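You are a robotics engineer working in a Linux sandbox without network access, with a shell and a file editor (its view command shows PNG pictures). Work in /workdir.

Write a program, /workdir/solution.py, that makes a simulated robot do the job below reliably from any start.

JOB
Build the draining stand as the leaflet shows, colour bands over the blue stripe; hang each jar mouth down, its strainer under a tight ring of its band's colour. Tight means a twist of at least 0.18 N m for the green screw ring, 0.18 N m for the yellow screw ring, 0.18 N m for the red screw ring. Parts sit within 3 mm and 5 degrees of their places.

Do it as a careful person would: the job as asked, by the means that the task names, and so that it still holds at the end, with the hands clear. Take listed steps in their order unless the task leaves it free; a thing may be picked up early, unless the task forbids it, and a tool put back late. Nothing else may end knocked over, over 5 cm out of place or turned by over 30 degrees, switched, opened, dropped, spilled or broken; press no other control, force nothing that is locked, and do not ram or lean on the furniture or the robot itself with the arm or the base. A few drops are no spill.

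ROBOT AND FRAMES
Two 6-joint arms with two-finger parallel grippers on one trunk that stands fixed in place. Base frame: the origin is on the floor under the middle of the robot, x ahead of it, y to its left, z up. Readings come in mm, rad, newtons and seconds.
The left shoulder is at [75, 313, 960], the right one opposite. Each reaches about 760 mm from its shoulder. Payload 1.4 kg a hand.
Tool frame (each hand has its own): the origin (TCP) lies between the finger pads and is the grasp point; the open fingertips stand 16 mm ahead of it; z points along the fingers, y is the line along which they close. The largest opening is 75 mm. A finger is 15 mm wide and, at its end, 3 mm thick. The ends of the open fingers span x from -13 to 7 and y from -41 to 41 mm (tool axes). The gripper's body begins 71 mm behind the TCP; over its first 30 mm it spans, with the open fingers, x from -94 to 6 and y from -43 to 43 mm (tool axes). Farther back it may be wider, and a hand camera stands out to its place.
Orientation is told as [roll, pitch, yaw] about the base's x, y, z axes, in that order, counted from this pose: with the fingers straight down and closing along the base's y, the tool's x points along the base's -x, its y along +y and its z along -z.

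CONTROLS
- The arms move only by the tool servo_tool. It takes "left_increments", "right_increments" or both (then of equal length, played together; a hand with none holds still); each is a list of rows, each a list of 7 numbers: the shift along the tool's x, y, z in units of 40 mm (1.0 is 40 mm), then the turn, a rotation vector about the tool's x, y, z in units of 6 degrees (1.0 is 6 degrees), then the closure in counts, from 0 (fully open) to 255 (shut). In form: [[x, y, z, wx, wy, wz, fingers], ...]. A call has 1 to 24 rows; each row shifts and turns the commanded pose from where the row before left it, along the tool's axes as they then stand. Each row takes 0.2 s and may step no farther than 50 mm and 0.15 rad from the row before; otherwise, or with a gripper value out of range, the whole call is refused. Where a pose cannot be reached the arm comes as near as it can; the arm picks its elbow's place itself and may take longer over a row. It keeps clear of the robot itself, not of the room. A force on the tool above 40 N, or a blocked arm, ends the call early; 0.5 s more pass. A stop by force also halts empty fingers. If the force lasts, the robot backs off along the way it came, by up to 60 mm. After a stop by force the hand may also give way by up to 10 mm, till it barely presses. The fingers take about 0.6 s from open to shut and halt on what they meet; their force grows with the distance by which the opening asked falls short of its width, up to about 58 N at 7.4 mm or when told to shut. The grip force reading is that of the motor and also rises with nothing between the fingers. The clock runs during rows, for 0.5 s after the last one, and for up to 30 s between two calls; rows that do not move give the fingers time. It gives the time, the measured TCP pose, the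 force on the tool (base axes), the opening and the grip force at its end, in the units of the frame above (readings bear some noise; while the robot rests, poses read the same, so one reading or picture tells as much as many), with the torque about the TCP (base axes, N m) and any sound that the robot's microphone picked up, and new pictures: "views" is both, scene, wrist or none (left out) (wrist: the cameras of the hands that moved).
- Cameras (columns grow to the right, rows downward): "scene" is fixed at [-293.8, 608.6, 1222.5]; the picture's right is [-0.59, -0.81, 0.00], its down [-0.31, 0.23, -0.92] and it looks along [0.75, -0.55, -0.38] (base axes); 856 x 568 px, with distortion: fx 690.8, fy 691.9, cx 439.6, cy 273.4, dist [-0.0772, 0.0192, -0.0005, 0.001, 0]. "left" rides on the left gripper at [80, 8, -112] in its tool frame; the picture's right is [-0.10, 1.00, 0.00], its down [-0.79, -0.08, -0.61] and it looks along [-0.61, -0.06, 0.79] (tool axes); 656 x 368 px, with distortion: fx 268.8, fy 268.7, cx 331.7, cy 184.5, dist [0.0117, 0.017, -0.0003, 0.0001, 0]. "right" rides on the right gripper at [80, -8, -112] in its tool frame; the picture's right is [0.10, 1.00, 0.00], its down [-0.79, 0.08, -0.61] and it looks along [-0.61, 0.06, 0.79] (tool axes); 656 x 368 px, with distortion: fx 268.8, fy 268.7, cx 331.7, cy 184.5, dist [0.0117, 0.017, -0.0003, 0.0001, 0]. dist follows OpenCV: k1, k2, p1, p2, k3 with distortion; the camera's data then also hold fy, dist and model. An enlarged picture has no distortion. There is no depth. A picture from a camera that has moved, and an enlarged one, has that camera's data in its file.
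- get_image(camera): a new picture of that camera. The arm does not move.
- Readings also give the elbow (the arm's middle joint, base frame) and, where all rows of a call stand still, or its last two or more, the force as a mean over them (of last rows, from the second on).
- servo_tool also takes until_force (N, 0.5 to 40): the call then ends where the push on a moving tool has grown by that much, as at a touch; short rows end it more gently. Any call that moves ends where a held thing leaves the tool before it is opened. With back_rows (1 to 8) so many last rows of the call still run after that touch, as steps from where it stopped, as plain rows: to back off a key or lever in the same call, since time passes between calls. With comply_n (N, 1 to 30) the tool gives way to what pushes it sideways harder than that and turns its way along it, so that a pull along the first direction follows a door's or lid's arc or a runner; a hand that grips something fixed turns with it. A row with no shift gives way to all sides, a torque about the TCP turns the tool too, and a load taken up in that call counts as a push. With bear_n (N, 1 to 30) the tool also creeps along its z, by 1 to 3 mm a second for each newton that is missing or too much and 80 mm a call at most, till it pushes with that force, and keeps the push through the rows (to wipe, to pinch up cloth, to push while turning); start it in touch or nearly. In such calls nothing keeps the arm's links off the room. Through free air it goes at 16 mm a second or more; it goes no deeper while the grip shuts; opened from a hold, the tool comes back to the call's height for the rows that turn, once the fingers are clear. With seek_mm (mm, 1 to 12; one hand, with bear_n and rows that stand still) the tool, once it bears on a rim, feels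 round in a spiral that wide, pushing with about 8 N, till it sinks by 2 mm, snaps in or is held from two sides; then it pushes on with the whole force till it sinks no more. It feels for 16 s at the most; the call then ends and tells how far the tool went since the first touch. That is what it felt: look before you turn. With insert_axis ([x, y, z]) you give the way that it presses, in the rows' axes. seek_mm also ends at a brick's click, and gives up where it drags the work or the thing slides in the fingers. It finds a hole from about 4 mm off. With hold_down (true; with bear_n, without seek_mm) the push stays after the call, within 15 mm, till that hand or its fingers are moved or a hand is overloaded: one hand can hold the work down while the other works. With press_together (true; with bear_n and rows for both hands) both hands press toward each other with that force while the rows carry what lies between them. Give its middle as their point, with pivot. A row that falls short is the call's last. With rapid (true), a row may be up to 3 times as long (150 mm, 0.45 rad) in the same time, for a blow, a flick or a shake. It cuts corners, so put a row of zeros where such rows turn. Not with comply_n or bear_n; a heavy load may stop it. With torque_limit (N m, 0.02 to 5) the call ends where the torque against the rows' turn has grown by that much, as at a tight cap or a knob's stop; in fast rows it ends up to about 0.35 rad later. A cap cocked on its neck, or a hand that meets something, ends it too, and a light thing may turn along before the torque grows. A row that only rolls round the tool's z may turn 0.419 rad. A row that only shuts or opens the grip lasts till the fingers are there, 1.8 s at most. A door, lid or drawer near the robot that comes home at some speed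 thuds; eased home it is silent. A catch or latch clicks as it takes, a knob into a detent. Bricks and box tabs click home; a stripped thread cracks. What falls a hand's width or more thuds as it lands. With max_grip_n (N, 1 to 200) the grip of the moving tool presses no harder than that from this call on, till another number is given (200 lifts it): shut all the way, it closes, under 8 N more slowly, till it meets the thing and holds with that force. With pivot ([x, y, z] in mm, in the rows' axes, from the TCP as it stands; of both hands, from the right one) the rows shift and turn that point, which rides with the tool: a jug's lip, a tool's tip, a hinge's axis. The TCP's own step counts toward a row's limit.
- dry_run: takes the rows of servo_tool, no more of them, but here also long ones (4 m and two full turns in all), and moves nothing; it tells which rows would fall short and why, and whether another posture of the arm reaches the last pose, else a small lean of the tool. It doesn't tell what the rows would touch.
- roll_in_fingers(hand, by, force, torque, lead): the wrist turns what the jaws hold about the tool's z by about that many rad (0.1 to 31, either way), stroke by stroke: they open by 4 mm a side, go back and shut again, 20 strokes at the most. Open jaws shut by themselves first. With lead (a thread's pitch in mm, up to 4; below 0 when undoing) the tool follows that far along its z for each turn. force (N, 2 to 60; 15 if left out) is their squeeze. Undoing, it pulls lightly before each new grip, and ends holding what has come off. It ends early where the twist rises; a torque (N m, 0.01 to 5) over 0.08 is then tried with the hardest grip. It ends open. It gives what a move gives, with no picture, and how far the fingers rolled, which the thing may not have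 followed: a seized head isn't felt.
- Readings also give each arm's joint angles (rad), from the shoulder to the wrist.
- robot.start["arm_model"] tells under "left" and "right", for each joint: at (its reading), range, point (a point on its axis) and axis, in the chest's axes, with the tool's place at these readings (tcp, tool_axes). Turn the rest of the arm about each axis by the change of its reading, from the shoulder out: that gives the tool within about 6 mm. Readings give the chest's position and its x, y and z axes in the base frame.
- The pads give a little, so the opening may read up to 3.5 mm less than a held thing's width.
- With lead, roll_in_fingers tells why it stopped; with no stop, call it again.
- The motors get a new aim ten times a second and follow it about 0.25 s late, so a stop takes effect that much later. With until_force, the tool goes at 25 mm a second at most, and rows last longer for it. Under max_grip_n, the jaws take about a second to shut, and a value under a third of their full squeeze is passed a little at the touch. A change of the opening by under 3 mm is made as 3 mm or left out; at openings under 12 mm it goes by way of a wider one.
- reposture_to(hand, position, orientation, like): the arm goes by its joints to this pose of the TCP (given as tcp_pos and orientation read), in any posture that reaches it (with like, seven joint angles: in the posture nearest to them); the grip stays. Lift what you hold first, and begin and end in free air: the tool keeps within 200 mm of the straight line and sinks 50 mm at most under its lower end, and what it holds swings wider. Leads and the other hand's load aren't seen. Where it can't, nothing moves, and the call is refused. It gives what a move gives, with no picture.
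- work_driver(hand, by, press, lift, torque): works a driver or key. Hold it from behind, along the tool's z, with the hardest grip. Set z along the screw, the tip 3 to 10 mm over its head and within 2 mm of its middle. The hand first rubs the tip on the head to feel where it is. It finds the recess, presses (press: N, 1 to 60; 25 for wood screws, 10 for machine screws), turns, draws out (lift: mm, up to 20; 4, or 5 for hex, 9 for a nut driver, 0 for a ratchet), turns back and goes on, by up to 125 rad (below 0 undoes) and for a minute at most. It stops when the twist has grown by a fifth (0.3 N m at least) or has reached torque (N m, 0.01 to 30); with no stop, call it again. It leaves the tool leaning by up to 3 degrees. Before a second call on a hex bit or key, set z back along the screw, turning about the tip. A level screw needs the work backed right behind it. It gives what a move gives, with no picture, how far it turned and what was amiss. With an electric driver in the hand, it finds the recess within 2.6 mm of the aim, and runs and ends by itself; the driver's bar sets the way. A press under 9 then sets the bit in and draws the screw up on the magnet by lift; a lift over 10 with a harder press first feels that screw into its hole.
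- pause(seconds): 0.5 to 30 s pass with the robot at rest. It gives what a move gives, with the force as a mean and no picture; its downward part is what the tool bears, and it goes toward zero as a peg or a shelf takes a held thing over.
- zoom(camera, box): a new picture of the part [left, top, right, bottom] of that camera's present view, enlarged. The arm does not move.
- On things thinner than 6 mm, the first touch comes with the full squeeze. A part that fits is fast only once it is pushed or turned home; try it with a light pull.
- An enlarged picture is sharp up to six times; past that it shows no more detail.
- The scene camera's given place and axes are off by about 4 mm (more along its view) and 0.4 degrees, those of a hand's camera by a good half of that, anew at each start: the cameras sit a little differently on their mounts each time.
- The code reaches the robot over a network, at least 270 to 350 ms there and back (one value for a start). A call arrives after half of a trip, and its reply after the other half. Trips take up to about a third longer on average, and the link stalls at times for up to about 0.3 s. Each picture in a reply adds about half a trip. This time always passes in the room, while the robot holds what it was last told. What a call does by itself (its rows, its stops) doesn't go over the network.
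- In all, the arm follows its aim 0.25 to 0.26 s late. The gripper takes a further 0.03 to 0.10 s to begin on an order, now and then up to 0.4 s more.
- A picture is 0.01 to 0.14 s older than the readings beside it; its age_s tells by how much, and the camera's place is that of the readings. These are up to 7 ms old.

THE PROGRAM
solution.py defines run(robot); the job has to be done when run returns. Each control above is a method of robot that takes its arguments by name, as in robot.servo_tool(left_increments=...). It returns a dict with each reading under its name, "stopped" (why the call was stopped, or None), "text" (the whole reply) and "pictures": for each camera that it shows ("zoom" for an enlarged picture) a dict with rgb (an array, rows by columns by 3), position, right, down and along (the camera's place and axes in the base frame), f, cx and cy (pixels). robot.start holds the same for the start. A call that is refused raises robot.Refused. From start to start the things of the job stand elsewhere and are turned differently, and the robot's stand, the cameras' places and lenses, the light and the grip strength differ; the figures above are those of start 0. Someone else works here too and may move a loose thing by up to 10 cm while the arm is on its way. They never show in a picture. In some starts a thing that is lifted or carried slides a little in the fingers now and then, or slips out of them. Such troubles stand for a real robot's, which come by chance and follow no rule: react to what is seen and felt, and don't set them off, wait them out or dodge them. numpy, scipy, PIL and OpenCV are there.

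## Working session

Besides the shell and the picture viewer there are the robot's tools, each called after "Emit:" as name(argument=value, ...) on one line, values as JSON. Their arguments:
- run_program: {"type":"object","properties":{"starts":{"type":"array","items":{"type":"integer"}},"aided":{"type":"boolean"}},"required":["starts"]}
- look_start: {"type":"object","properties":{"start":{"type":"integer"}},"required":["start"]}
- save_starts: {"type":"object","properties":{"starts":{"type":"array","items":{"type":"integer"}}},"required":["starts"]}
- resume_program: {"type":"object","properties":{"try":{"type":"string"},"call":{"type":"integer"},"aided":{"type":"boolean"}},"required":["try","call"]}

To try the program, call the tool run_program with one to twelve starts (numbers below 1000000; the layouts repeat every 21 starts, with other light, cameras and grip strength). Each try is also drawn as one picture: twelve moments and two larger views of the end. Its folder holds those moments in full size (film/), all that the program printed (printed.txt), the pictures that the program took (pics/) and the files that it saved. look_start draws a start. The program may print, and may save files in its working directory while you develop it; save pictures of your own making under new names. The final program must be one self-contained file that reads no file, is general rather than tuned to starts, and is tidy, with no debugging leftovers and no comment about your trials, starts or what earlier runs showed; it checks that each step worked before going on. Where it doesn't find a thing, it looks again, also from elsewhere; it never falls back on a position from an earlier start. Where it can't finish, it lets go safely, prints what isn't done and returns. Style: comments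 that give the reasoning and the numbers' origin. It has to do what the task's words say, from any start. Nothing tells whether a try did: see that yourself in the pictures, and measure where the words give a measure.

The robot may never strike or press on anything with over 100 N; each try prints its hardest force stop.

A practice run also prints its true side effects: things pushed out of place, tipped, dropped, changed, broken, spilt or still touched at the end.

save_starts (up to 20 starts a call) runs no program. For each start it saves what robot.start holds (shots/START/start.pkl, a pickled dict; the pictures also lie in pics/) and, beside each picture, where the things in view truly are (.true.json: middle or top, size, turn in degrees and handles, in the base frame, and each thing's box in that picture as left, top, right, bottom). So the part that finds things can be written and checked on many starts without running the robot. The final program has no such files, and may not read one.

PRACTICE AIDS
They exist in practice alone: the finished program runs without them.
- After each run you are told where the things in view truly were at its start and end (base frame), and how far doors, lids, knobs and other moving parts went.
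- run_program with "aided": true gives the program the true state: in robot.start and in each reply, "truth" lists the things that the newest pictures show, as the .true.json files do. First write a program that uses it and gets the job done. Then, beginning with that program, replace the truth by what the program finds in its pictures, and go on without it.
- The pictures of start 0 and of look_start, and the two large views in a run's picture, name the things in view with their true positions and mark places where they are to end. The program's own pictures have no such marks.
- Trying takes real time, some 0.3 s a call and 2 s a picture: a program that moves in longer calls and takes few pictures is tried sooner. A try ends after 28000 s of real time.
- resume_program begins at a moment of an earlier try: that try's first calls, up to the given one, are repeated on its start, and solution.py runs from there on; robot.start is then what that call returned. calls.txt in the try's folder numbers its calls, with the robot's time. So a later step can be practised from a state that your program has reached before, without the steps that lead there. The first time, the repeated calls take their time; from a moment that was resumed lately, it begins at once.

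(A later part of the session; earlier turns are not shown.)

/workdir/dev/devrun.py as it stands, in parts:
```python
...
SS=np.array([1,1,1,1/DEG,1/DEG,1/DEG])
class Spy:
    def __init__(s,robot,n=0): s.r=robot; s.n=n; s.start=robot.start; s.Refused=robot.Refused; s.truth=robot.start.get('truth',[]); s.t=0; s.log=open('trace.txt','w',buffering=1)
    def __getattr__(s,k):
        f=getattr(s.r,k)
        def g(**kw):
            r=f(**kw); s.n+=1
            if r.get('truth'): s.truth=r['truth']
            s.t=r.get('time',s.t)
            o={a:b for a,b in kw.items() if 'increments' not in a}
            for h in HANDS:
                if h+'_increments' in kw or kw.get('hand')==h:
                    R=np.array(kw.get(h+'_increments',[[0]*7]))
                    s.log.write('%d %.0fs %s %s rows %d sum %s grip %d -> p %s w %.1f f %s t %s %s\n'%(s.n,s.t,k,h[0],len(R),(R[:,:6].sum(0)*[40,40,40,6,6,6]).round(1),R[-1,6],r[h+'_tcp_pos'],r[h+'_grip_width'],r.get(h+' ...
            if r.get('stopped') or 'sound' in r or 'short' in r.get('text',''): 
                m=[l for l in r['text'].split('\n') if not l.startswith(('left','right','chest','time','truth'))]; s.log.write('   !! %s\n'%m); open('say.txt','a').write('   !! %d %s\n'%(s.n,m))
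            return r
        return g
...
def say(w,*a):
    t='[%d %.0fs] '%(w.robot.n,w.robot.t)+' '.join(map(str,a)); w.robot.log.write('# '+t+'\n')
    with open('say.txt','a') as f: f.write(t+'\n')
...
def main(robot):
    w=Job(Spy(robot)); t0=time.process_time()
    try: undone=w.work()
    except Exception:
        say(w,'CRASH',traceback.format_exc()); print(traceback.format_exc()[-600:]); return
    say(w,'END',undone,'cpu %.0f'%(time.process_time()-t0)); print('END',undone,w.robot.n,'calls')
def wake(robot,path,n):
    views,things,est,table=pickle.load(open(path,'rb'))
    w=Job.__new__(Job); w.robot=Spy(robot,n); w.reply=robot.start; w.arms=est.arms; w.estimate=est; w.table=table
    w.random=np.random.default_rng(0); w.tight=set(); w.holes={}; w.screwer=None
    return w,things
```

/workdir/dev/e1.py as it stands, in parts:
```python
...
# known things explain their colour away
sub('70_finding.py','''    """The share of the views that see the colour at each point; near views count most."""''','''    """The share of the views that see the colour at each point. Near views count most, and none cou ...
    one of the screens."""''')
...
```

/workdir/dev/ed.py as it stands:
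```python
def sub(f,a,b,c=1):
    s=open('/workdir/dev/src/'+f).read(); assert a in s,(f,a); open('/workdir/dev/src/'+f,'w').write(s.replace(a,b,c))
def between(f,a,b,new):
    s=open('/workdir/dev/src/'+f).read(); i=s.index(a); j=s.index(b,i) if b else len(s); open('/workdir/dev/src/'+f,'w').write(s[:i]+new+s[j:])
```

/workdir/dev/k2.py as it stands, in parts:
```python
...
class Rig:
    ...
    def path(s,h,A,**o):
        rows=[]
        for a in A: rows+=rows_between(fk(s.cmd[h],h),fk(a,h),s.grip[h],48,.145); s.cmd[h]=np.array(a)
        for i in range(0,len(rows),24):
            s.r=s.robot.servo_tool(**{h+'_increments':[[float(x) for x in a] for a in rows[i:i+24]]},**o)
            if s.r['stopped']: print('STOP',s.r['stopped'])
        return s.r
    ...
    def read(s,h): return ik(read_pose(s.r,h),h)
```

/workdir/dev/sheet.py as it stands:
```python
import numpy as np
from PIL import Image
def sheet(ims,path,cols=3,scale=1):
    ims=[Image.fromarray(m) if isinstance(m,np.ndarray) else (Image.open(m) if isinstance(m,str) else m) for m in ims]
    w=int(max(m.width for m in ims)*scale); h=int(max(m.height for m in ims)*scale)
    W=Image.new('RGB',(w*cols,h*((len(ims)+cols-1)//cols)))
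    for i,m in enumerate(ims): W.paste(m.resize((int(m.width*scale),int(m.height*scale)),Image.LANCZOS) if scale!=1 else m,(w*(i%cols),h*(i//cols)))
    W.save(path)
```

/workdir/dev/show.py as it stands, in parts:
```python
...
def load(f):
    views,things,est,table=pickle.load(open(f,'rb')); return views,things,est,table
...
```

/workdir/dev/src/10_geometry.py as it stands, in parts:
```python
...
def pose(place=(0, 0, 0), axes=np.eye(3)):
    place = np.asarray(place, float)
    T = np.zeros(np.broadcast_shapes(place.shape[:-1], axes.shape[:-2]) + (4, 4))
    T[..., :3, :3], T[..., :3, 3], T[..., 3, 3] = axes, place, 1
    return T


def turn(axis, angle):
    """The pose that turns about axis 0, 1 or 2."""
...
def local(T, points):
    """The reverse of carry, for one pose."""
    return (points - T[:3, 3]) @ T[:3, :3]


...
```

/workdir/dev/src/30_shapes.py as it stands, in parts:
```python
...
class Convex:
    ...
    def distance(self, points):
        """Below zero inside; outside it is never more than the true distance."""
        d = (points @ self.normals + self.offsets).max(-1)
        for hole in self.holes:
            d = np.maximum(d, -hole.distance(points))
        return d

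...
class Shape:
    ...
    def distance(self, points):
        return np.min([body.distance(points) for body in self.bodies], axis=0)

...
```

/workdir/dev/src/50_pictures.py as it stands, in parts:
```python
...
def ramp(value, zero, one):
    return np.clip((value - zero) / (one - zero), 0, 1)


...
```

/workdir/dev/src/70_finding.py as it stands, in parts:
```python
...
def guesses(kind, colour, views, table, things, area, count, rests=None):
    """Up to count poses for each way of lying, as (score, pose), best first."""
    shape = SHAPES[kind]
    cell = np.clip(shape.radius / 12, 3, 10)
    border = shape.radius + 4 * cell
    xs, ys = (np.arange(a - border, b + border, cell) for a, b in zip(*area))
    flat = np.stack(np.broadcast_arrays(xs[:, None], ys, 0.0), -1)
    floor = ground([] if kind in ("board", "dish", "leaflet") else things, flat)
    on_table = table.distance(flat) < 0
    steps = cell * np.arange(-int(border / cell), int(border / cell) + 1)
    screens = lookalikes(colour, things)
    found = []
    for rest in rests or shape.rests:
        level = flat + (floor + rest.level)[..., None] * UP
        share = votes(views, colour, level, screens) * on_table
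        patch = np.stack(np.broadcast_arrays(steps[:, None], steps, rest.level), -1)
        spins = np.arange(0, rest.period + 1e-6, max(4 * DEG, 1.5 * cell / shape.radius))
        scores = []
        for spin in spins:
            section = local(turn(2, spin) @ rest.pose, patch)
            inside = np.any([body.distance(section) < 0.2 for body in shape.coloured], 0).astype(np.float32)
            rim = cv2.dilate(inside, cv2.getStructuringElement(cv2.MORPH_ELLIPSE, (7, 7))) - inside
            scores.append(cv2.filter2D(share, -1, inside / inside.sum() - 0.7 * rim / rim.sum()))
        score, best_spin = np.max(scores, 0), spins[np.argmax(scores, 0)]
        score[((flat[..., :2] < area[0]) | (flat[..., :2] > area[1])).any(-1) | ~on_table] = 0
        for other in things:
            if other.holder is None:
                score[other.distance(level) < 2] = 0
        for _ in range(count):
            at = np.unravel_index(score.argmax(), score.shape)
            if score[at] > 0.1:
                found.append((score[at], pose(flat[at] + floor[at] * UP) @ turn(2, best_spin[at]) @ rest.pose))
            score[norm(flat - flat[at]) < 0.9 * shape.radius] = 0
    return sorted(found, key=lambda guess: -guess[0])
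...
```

```bash
cd /workdir/dev; python - <<'E'
from ed import *
sub('70_finding.py','''    on_table = table.distance(flat) < 0
''','''    inward = -table.distance(flat)
''')
sub('70_finding.py','''screens) * on_table''','''screens) * (inward > 0)''')
sub('70_finding.py','''        score[((flat[..., :2] < area[0]) | (flat[..., :2] > area[1])).any(-1) | ~on_table] = 0
''','''        score[((flat[..., :2] < area[0]) | (flat[..., :2] > area[1])).any(-1)] = 0
        score *= ramp(inward, 10, 30)  # the grey floor beyond the table's edge looks much like steel
''')
E
(OMP_NUM_THREADS=1 python t_hint.py 3 7 6 > h1.txt 2>&1 &) ; OMP_NUM_THREADS=1 python t_hint.py 11 16 13 > h2.txt 2>&1; sleep 8; cat h1.txt h2.txt; cat src/60_estimate.py src/40_arm.py
```

```text
3 41s  jar58[5 0] | 1 jar missing:41[5 1T65],22[50 25T65],20[55 25T65] stra82[5 0] | 1 strainer missing:43[10 2T25],35[870 0],30[232 11]
7 38s  | 1 strainer missing:36[773 0],36[782 0],36[7 29T29]
6 39s  leg50[3 3] leg50[4 2] stra75[4 0] | 1 strainer missing:40[13 3T32],24[312 171],21[27 148T32]
11 38s  boar89[3 0] jar60[3 0] | 1 strainer missing:38[8 29T29],36[937 0],30[301 29T29]
16 40s  jar62[5 0] | 2 strainer missing:61,39[876 29T29],37[6 4T29]
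13 42s  boar99[4 0] jar64[3 0] | 1 jar missing:46[3 3T90],18[57 90T90],18[36 74T90] | 1 strainer missing:41[11 144T36],24[440 36T36],22[33 144T36]

# ----------------------------------------------------------------------------------------------------------------
# One joint estimate of both arms' errors and of all the things' poses, with its covariance.
# ----------------------------------------------------------------------------------------------------------------


def spread(shift, height, tilt, spin):
    """How uncertain a pose is: sideways and in height (mm), in tilt and about the upright (degrees)."""
    return np.array([shift, shift, height, tilt * DEG, tilt * DEG, spin * DEG])


MODEL_DOUBT = spread(0.15, 0.15, 0.1, 0.1)  # a model's edges are no truer than this, however many are seen


def sightings(views, things, others):
    found = []
    for view, thing in itertools.product(views, things):
        centre = local(view.camera, thing.seen_from(view)[:3, 3])
        edge = np.abs(centre[:2] / max(centre[2], 1) * view.focal + view.centre - view.size / 2) - view.size / 2
        if centre[2] > 0 and edge.max() * centre[2] / view.focal[0] < 2 * thing.shape.radius:
            found.append(Sighting(view, thing, others))
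    return [s for s in found if len(s.edges) >= 6]


def searches(views, things, others, rounds):
    """Looks for the things' edges again and again. Each round is (reach in mm, whether to go by colour)."""
    for number, (reach, by_colour) in enumerate(rounds):
        if number % 2 == 0:
            seen = sightings(views, things, others)
        for sighting in seen:
            sighting.search(reach, by_colour)
        yield seen


class Estimate:
    def __init__(self, arms):
        self.arms, self.things = arms, []
        self.covariance = np.diag(np.tile(ERROR_SPREAD, 2) ** 2)
        self.head_start = np.concatenate([arms[hand].errors - USUAL_ERRORS for hand in HANDS])

    def block(self, owner):
        size = len(ERROR_SPREAD)
        if isinstance(owner, Arm):
            return HANDS.index(owner.hand) * size + np.arange(size)
        return 2 * size + 6 * self.things.index(owner) + np.arange(6)

    def all(self, kind):
        return [thing for thing in self.things if thing.kind == kind]

    def add(self, thing, uncertainty):
        """Takes a thing in, or starts afresh with one that has been moved."""
        if thing not in self.things:
            self.things.append(thing)
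            self.covariance = np.pad(self.covariance, (0, 6))
        block = self.block(thing)
        self.covariance[block, :] = self.covariance[:, block] = 0
        self.loosen(thing, uncertainty)

    def loosen(self, owner, uncertainty):
        block = self.block(owner)
        self.covariance[block, block] += uncertainty ** 2

    def remove(self, thing):
        block = self.block(thing)
        self.covariance = np.delete(np.delete(self.covariance, block, 0), block, 1)
        self.things.remove(thing)

    def adjust(self, views, rounds):
        """Fits everything to what the views show. rounds yields, one after the other, lists of their sightings."""
        stances = list({id(s): s for view in views for s in view.stances.values()}.values())
        kept = len(self.covariance)
        prior = np.zeros((kept + 6 * len(stances),) * 2)
        prior[:kept, :kept] = np.linalg.inv(self.covariance)
        prior[kept:, kept:] = np.diag(np.tile(WOBBLE_SPREAD, len(stances)) ** -2.0)
        offset = np.concatenate([np.zeros(kept)] + [s.wobble for s in stances])
        offset[:len(self.head_start)], self.head_start = self.head_start, ()
        columns = {id(s): np.r_[self.block(s.arm), kept + 6 * i + np.arange(6)] for i, s in enumerate(stances)}
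        H = prior
        for stance in stances:
            stance.update()
        for seen in rounds:
            for share in (1 / 2, 1 / 3):
                H, pull = prior.copy(), -prior @ offset
                for sighting in seen:
                    slope = self.slope(sighting, columns, len(prior))
                    used = np.flatnonzero(slope.any(0))
                    H6, pull6 = sighting.equations(share, MODEL_DOUBT)
                    H[np.ix_(used, used)] += slope[:, used].T @ H6 @ slope[:, used]
                    pull[used] += slope[:, used].T @ pull6
                change = np.linalg.solve(H, pull)
                offset += change
                for arm in self.arms.values():
                    arm.errors = arm.errors + change[self.block(arm)]
                for thing in self.things:
                    thing.pose = nudged(thing.pose, change[self.block(thing)])
                for stance in stances:
                    stance.wobble = offset[columns[id(stance)][-6:]]
                    stance.update()
        self.covariance = np.linalg.inv(H)[:kept, :kept]

    def slope(self, sighting, columns, size):
        """How the thing moves against the camera with each unknown."""
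        view, thing = sighting.view, sighting.thing
        centre = thing.seen_from(view)[:3, 3]
        slope = np.zeros((6, size))
        slope[:, columns[id(view.stance)]] = -moved_to(centre - view.stance.camera[:3, 3]) @ view.stance.camera_slope
        slope[:, self.block(thing)] = sighting.axes()
        if thing.holder:
            stance = view.stances[thing.holder.hand]
            slope[:, columns[id(stance)]] += moved_to(centre - stance.tool[:3, 3]) @ stance.tool_slope
        slope[np.abs(slope) < 1e-7] = 0
        return slope


# ----------------------------------------------------------------------------------------------------------------
# Where the hands truly are. The readings come from the motors, so they miss the joints' zero errors, how the arm
# stands on its foot, how it bends under its own weight and the play in its gears. The pictures tell these.
# ----------------------------------------------------------------------------------------------------------------

ZEROS, STAND, MOUNT, BEND = slice(0, 6), slice(6, 12), slice(12, 18), slice(18, 24)
# What to expect of them, and within how much: the hand is 2 to 6 degrees and some mm off, the camera's mount 2 mm
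# and 0.2 degrees. The bend is in rad for each metre of the hand's lever; light wrists give most.
USUAL_ERRORS = np.r_[np.zeros(18), np.array([0, 1.6, -0.6, 4.7, 8.5, 0]) * DEG]
ERROR_SPREAD = np.r_[np.array([0.7, 1, 1, 3, 2.5, 4]) * DEG, 10, 6, 8, np.array([0.4, 1.2, 0.3]) * DEG,
                     2.2, 2.2, 2.2, [0.25 * DEG] * 3, np.array([0.01, 0.6, 0.7, 1, 2.5, 0.01]) * DEG]
PLAY = np.array([0.1, 0.02, 0.02, 0.0, 0.05, 0.05]) * DEG  # how far each link trails its motor
STICKING = np.array([0.12, 0.25, 0.1, 0.1, 0.14, 0.13]) * DEG  # how far each motor trails its aim
STIFFNESS = np.array([80, 90, 90, 9, 10, 10.0])  # N m for each rad by which a motor is kept from its aim
WOBBLE_SPREAD = np.r_[[0.6] * 3, [0.12 * DEG] * 3]  # what all of this leaves unexplained in any one posture


class Arm:
    """What is known of one arm: its errors, what it was last told and what it last read."""

    def __init__(self, hand, start):
        self.hand, self.errors = hand, USUAL_ERRORS.copy()
        self.angles = read_angles(start, hand)
        self.aim = self.angles.copy()
        self.closure, self.width = 0.0, start[hand + "_grip_width"]
        self.first_picture = start["pictures"][hand]
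        self.lens = inverse(read_pose(start, hand)) @ camera_pose(self.first_picture)
        self.held, self.held_width = None, 0.0
        self.white = np.zeros(3)
        self.wobble = np.zeros(6)
        self.force, self.torque = np.zeros(3), np.zeros(3)

    def frames(self, angles, errors=None):
        """Where the links truly are at these readings."""
        e = self.errors if errors is None else errors
        foot = nudged(pose(FOOT[self.hand]), e[..., STAND])
        return [foot @ F for F in links(angles + e[..., ZEROS] + e[..., BEND] * levers(angles))]

    def tool_at(self, angles):
        return self.frames(angles)[3]

    def angles_for(self, T):
        """The readings at which the tool truly is at T."""
        foot = nudged(pose(FOOT[self.hand]), self.errors[STAND])
        angles = solve_angles(inverse(foot) @ T) - self.errors[ZEROS]
        return angles - self.errors[BEND] * levers(angles)

    def link_angles(self):
        """The readings, less the play: a link trails its motor on the side away from where the motor pulls."""
        return self.angles - PLAY * np.tanh((self.aim - self.angles) / 0.002)

    def tool(self):
        return nudged(self.tool_at(self.link_angles()), self.wobble)

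    def holding(self):
        """Whether the fingers are shut on the width that they should be; their pads give by up to 3.5 mm."""
        return self.closure == 255 and self.held_width - 4.5 < self.width < self.held_width + 3

    def balls(self, angles, width, loaded=False):
        """Centres and radii of balls that fill the arm, from the shoulder out, then its hand and what that holds."""
        *frames, tool = self.frames(angles)
        sets = [(carry(F, balls[:, :3]), balls[:, 3]) for F, balls in zip(frames, LINK_BALLS)] + [hand_balls(tool, width)]
        if loaded and self.held:
            points = carry(self.held.pose, self.held.shape.filling())
            sets.append((carry(tool, points), np.ones(len(points))))
        return np.concatenate([centres for centres, _ in sets], -2), np.concatenate([radii for _, radii in sets])


def lead_for(angles, force, point=(0, 0, 0)):
    """How far beyond the angles the aims must lie for a point of the tool to push with this force (N) and no other."""
    ahead = (links(angles[..., None, :] + 1e-3 * np.eye(6))[3] - links(angles)[3][..., None, :, :]) @ np.r_[point, 1]
    return (ahead[..., :3] * force[..., None, :]).sum(-1) / STIFFNESS


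class Stance:
    """An arm at the moment of a picture, with the wobble that it had just then."""

    def __init__(self, arm):
        self.arm, self.angles, self.width = arm, arm.link_angles(), arm.width
        self.wobble = np.zeros(6)
        self.balls = arm.balls(self.angles, self.width)
        self.own_hand = hand_shape(self.width, 3.0)
        self.update()

    def update(self):
        """Works out the tool's pose, and how it changes with the arm's errors and the wobble."""
        step = 1e-5
        errors = self.arm.errors + np.vstack([np.zeros(len(ERROR_SPREAD)), step * np.eye(len(ERROR_SPREAD))])
        tools = nudged(self.arm.frames(self.angles, errors)[3], self.wobble)
        cameras = tools @ self.arm.lens @ nudged(np.eye(4), errors[:, MOUNT])
        self.tool, self.camera = tools[0], cameras[0]
        self.tool_slope = np.c_[difference(tools[0], tools[1:]).T / step, np.eye(6)]
        self.camera_slope = np.c_[difference(cameras[0], cameras[1:]).T / step,
                                  moved_to(self.camera[:3, 3] - self.tool[:3, 3])]


def moved_to(lever):
    """Turns a small change of pose at one point of a body into that at the point lever away from it."""
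    M = np.eye(6)
    M[:3, 3:] = cross(np.eye(3), lever).T
    return M


def camera_pose(picture):
    axes = Rotation.from_matrix(np.array([picture["right"], picture["down"], picture["along"]]).T).as_matrix()
    return pose(picture["position"], axes)
```

```bash
cd /workdir/dev; python - <<'E'
from ed import *
sub('70_finding.py','''    inward = -table.distance(flat)
''','''    on_table = table.distance(flat) < (-30 if colour == "steel" else 0)  # the grey floor beyond the edge is much like steel
''')
sub('70_finding.py','''screens) * (inward > 0)''','''screens) * on_table''')
sub('70_finding.py','''        score[((flat[..., :2] < area[0]) | (flat[..., :2] > area[1])).any(-1)] = 0
        score *= ramp(inward, 10, 30)  # the grey floor beyond the table's edge looks much like steel
''','''        score[((flat[..., :2] < area[0]) | (flat[..., :2] > area[1])).any(-1) | ~on_table] = 0
''')
E
(OMP_NUM_THREADS=1 python t_hint.py 3 7 > h1.txt 2>&1 &) ; OMP_NUM_THREADS=1 python t_hint.py 11 16 > h2.txt 2>&1; sleep 8; cat h1.txt h2.txt; cat lib.py; sed -n 1,30p src/10_geometry.py; ls /workdir/runs | tail; du -sh /workdir/runs; df -h /workdir | tail -1
```

```text
3 41s  jar58[5 0] | 1 jar missing:41[5 1T65],22[50 25T65],20[55 25T65] stra82[5 0] | 1 strainer missing:43[11 2T25],30[232 11],17[24 155T25]
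7 39s  | 1 strainer missing:36[7 29T29],34[310 151T29],31[537 29T29]
11 37s  boar89[3 0] jar60[3 0] | 1 strainer missing:38[8 29T29],30[301 29T29]
16 39s  jar62[5 0] | 2 strainer missing:51[2 5T42],36[6 4T29],34[186 180]
"""loads the source modules into one namespace for offline work"""
import glob,os
os.environ['OPENBLAS_NUM_THREADS']='1'
for _f in sorted(glob.glob('/workdir/dev/src/*.py')): exec(compile(open(_f).read(),_f,'exec'))
np.set_printoptions(precision=2,suppress=True,linewidth=200)
import itertools

import cv2
import numpy as np
from scipy.sparse.csgraph import dijkstra
from scipy.spatial import ConvexHull
from scipy.spatial.transform import Rotation

cv2.setNumThreads(1)

# ----------------------------------------------------------------------------------------------------------------
# Geometry. Lengths are mm and angles rad. A pose is a 4 x 4 matrix; most helpers take stacks of them as well.
# ----------------------------------------------------------------------------------------------------------------

DEG = np.pi / 180
X, Y, UP = np.eye(3)
DOWN = np.diag([-1.0, 1.0, -1.0])  # the tool's axes at orientation [0, 0, 0]


def norm(v):
    return np.sqrt((np.asarray(v, float) ** 2).sum(-1))


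def unit(v):
    return v / (norm(v)[..., None] + 1e-12)


def cross(a, b):
    a, b = np.asarray(a), np.asarray(b)
    return a[..., [1, 2, 0]] * b[..., [2, 0, 1]] - a[..., [2, 0, 1]] * b[..., [1, 2, 0]]
018_start19
018_start20
019_start1
019_start2
019_start3
019_start4
019_start5
019_start7
020_start3
021_start3
5.9G	/workdir/runs
/dev/vda        252G  7.8G   74G  10% /
```

```bash
cd /workdir/runs/019_start7; ls | grep -v -E '^(m|r|s)[0-9]{4}' | head -30; tail -5 say.txt; cat printed.txt | tail -5; ls pics | tail -5; f=$(ls pics/*.true.json | tail -1); echo $f; python -c "
import json,sys
d=json.load(open('$f'))
for t in (d if isinstance(d,list) else d['things']): print(t)
" | cut -c1-330
```

```text
calls.txt
film
film.png
lag.txt
pics
printed.txt
say.txt
solution.py
state_0026_clear_site.pkl
state_0183_hang_jar.pkl
state_0512_hang_jar.pkl
state_0646_hang_jar.pkl
state_0698_hang_jar.pkl
state_0954_hang_jar.pkl
state_1234_inspect.pkl
state_1241_hang_jar.pkl
trace.txt
[1241 2020s] saved 1241_hang_jar
[1241 2020s] >> hang_jar green
[1241 2020s] saved 1241_hang_jar
[1241 2020s] >> finish
[1244 2034s] END [] cpu 153
hang_jar: the strainer isn't where it was
hang_jar: the strainer isn't where it was
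END [] 1244 calls
980_zoom.png
987_zoom.json
987_zoom.png
988_zoom.json
988_zoom.png
ls: cannot access 'pics/*.true.json': No such file or directory
Traceback (most recent call last):
  File "<string>", line 3, in <module>
    d=json.load(open(''))
                ~~~~^^^^
FileNotFoundError: [Errno 2] No such file or directory: ''
```

```bash
cd /workdir; ls runs/019_start7/film runs/019_start7/pics | head -30; ls shots/7 shots/7/pics; python -c "
import json,glob
d=json.load(open(glob.glob('shots/7/pics/*scene.true.json')[0]))
for t in (d if isinstance(d,list) else d['things']): print(t)
" | cut -c1-260; cat dev/off.py
```

```text
runs/019_start7/film:
00_0s.png
01_57s.png
02_133s.png
03_206s.png
04_320s.png
05_501s.png
06_687s.png
07_940s.png
08_1164s.png
09_1439s.png
10_1682s.png
11_2034s.png

runs/019_start7/pics:
000_left.json
000_left.png
000_right.json
000_right.png
000_scene.json
000_scene.png
002_left.json
002_left.png
002_right.json
002_right.png
005_left.json
005_left.png
005_right.json
005_right.png
008_left.json
shots/7:
pics
start.pkl

shots/7/pics:
000_left.json
000_left.png
000_left.true.json
000_right.json
000_right.png
000_right.true.json
000_scene.json
000_scene.png
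000_scene.true.json
{'name': 'drip dish', 'centre': [491.0, 71.0, 746.0], 'size': [282.0, 108.0, 23.0], 'yaw': -91.0, 'tilt': 0, 'foot_top_z': [735.0, 758.0], 'box': [421, 261, 495, 334]}
{'name': 'holed bar', 'centre': [460.0, 505.0, 765.0], 'size': [276.0, 74.0, 8.0], 'yaw': -1.0, 'tilt': 0, 'foot_top_z': [761.0, 769.0], 'box': [356, 204, 468, 222]}
{'name': 'stand leg', 'centre': [547.0, 392.0, 785.0], 'size': [10.0, 50.0, 81.0], 'yaw': -91.0, 'tilt': 0, 'foot_top_z': [745.0, 826.0], 'box': [443, 201, 465, 231]}
{'name': 'stand leg', 'centre': [546.0, 332.0, 785.0], 'size': [10.0, 50.0, 81.0], 'yaw': -91.0, 'tilt': 0, 'foot_top_z': [745.0, 826.0], 'box': [447, 210, 469, 240]}
{'name': 'sprouting jar', 'centre': [610.0, 43.0, 786.0], 'size': [56.0, 56.0, 102.0], 'yaw': 123.0, 'tilt': 0, 'foot_top_z': [735.0, 837.0], 'box': [502, 250, 532, 306]}
{'name': 'mesh strainer', 'centre': [310.0, -226.0, 751.0], 'size': [38.0, 38.0, 13.0], 'yaw': 119.0, 'tilt': 0, 'foot_top_z': [745.0, 758.0], 'box': [365, 370, 390, 388]}
{'name': 'sprouting jar', 'centre': [647.0, -204.0, 762.0], 'size': [56.0, 56.0, 102.0], 'yaw': 86.0, 'tilt': 90, 'foot_top_z': [730.0, 795.0], 'box': [542, 332, 609, 368]}
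{'name': 'mesh strainer', 'centre': [368.0, -4.0, 741.0], 'size': [38.0, 38.0, 13.0], 'yaw': 161.0, 'tilt': 0, 'foot_top_z': [735.0, 748.0], 'box': [388, 311, 408, 325]}
{'name': 'sprouting jar', 'centre': [494.0, -175.0, 796.0], 'size': [56.0, 56.0, 102.0], 'yaw': 142.0, 'tilt': 0, 'foot_top_z': [745.0, 847.0], 'box': [466, 299, 501, 366]}
{'name': 'mesh strainer', 'centre': [408.0, -399.0, 748.0], 'size': [38.0, 38.0, 13.0], 'yaw': -96.0, 'tilt': 29, 'foot_top_z': [732.0, 763.0], 'box': [445, 428, 472, 455]}
{'name': 'green screw ring', 'centre': [379.0, 262.0, 743.0], 'size': [46.0, 46.0, 16.0], 'yaw': -41.0, 'tilt': 0, 'foot_top_z': [735.0, 751.0], 'box': [379, 253, 400, 269]}
{'name': 'yellow screw ring', 'centre': [357.0, 397.0, 753.0], 'size': [46.0, 46.0, 16.0], 'yaw': -91.0, 'tilt': 0, 'foot_top_z': [745.0, 761.0], 'box': [364, 228, 384, 242]}
{'name': 'red screw ring', 'centre': [447.0, 395.0, 753.0], 'size': [46.0, 46.0, 16.0], 'yaw': -91.0, 'tilt': 0, 'foot_top_z': [745.0, 761.0], 'box': [402, 227, 422, 240]}
{'name': 'draining stand parts board', 'centre': [435.0, -256.0, 740.0], 'size': [270.0, 300.0, 10.0], 'yaw': -91.0, 'tilt': 0, 'foot_top_z': [735.0, 745.0], 'box': [358, 339, 575, 454]}
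{'name': 'draining stand parts board', 'centre': [458.0, 425.0, 748.0], 'size': [270.0, 300.0, 26.0], 'yaw': -91.0, 'tilt': 0, 'foot_top_z': [735.0, 761.0], 'box': [351, 212, 486, 260]}
"""offline helpers on survey logs"""
from lib import *
import pickle,time,sys,glob
from sheet import sheet
KINDS={'drip dish':'dish','holed bar':'bar','stand leg':'leg','sprouting jar':'jar','mesh strainer':'strainer','draining stand parts board':'board','draining stand leaflet':'leaflet','napkin':'napkin'}
def load(s):
    L=pickle.load(open(sorted(glob.glob(f'/workdir/survey/*_start{s}.pkl'))[-1],'rb')); st=L[0]
    arms={h:Arm(h,st) for h in HANDS}; views=[]
    for h in HANDS: arms[h].white=white_of([r['pictures'][h] for r in L])
    for r in L:
        for h in HANDS:
            a=arms[h]; a.angles=read_angles(r,h); a.aim=r['cmd'][h] if 'cmd' in r else a.angles
        S={h:Stance(arms[h]) for h in HANDS}
        views+=[View(r['pictures'][h],h,S) for h in HANDS]
    truth={}
    for r in L:
        for t in r['truth']: truth[(t['name'],tuple(np.round(np.array(t['centre'])/8)))]=t
    tr=[]
    for t in truth.values():
        k='ring' if 'ring' in t['name'] else KINDS[t['name']]
        if not any(k==x['kind'] and norm(np.array(t['centre'])-x['centre'])<10 for x in tr): tr.append(dict(t,kind=k))
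    return arms,views,tr
def overlay(v,things,others=None,scale=1):
    im=cv2.resize(v.image,None,fx=scale,fy=scale,interpolation=cv2.INTER_CUBIC)
    for s in sightings([v],things,things if others is None else others):
        for q,sd in zip(s.locate()[1],s.side): cv2.circle(im,tuple((((q+.5)*scale-.5)*16).astype(int)),14,(255,0,255) if sd else (0,255,255),-1,cv2.LINE_AA,4)
    return im
def true_thing(t):
    k=t['kind']; c=np.array(t['centre'],float)
    if k in('dish','board','leaflet','napkin'): c[2]=TABLE
    if k=='leg': c[2]=785.5
    if k=='strainer' and not t['tilt']: c[2]+=.5
    T=pose(c)@turn(2,t.get('yaw',0)*DEG)@turn(0,t.get('tilt',0)*DEG)
    return Thing(k,T,{'board':'blue','dish':'white','bar':'wood','leg':'wood','jar':'jade','strainer':'steel','leaflet':'white','napkin':'white'}.get(k) or t['name'].split()[0])
def truth_cal(s):
    arms,views,tr=load(s); est=Estimate(arms)
    for t in tr:
        if t['kind'] in SHAPES and t['kind']!='napkin' and not t['tilt']: est.add(true_thing(t),spread(.4,.3,.02,.4))
    est.adjust(views,est.all('board'),[(r,True) for r in(40,30,24,18,12,8,5,4)])
    est.covariance[:48,:48]=Estimate(arms).covariance; est.covariance[:48,48:]=0; est.covariance[48:,:48]=0
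    seen=est.adjust(views,[t for t in est.things if t.kind not in('jar','strainer')],[(r,False) for r in(5,4,3,2,2,2)])
    return est,views,tr,seen
def calibrated(s):
    arms,views,tr=load(s); e,w=pickle.load(open('/workdir/dev/truecal.pkl','rb'))[s]
    for h in HANDS: arms[h].errors=e[h]
    for v,x in zip(views,w): v.stance.wobble=x; v.stance.update()
    return arms,views,tr
def versus(th,tr):
    k={'cloth':'napkin'}.get(th.kind,th.kind); c=[t for t in tr if t['kind']==k]
    if not c: return 0,0,'?'
    t=min(c,key=lambda t:norm(th.pose[:3,3]-t['centre'])); T=true_thing(t).pose if k!='napkin' else pose(t['centre'])
    d=norm(th.pose[:3,3]-T[:3,3]); tilt=np.arccos(np.clip(th.pose[2,2],-1,1))/DEG
    a=abs(tilt-t.get('tilt',0)) if th.shape.round else abs((np.arctan2(th.pose[1,0],th.pose[0,0])/DEG-t.get('yaw',0)+90)%180-90)+tilt
    return d,a,'T%d'%t['tilt'] if t.get('tilt') else ''
```

```bash
cd /workdir/dev; python - <<'E'
s=open('devrun.py').read()
s=s.replace("class Spy:\n    def __init__(s,robot,n=0): s.r=robot;","class Abort(BaseException): pass\nLIMIT=[1900,85*60]\nclass Spy:\n    def __init__(s,robot,n=0): s.t0=time.time(); s.r=robot;")
s=s.replace("            r=f(**kw); s.n+=1\n","            if s.n>LIMIT[0] or time.time()-s.t0>LIMIT[1]: raise Abort\n            r=f(**kw); s.n+=1\n")
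s=s.replace("""    except Exception:
        say(w,'CRASH'""","""    except Abort:
        say(w,'ABORT'); print('ABORT',w.robot.n); return
    except Exception:
        say(w,'CRASH'""")
s=s.replace("print('END',undone,w.robot.n,'calls')\n","""print('END',undone,w.robot.n,'calls')
    verdict(w,robot)
def verdict(w,robot):
    tr=robot.get_image(camera='scene').get('truth')
    if not tr: return
    pickle.dump(tr,open('end_truth.pkl','wb'))
    bar=[t for t in tr if t['name']=='holed bar']; dish=[t for t in tr if t['name']=='drip dish']
    if bar and dish:
        F=pose(dish[0]['centre'][:2]+[0])@turn(2,dish[0]['yaw']*DEG)
        say(w,'VERDICT',[(t['name'].split()[-1 if 'ring' not in t['name'] else 0],local(F,np.array(t['centre'])).round(1).tolist(),t['tilt']) for t in tr if t['name'].split()[-1] in('bar','leg','jar','strainer','ring')])
""")
open('devrun.py','w').write(s)
E
cat > /workdir/solution.py <<'E'
import sys
sys.path.insert(0,'/workdir/dev')
import devrun
def run(robot): devrun.main(robot)
E
python -c "import devrun"; rm -rf /workdir/runs/019_start[1-5]/*.pkl
```

```text
(no output)
```

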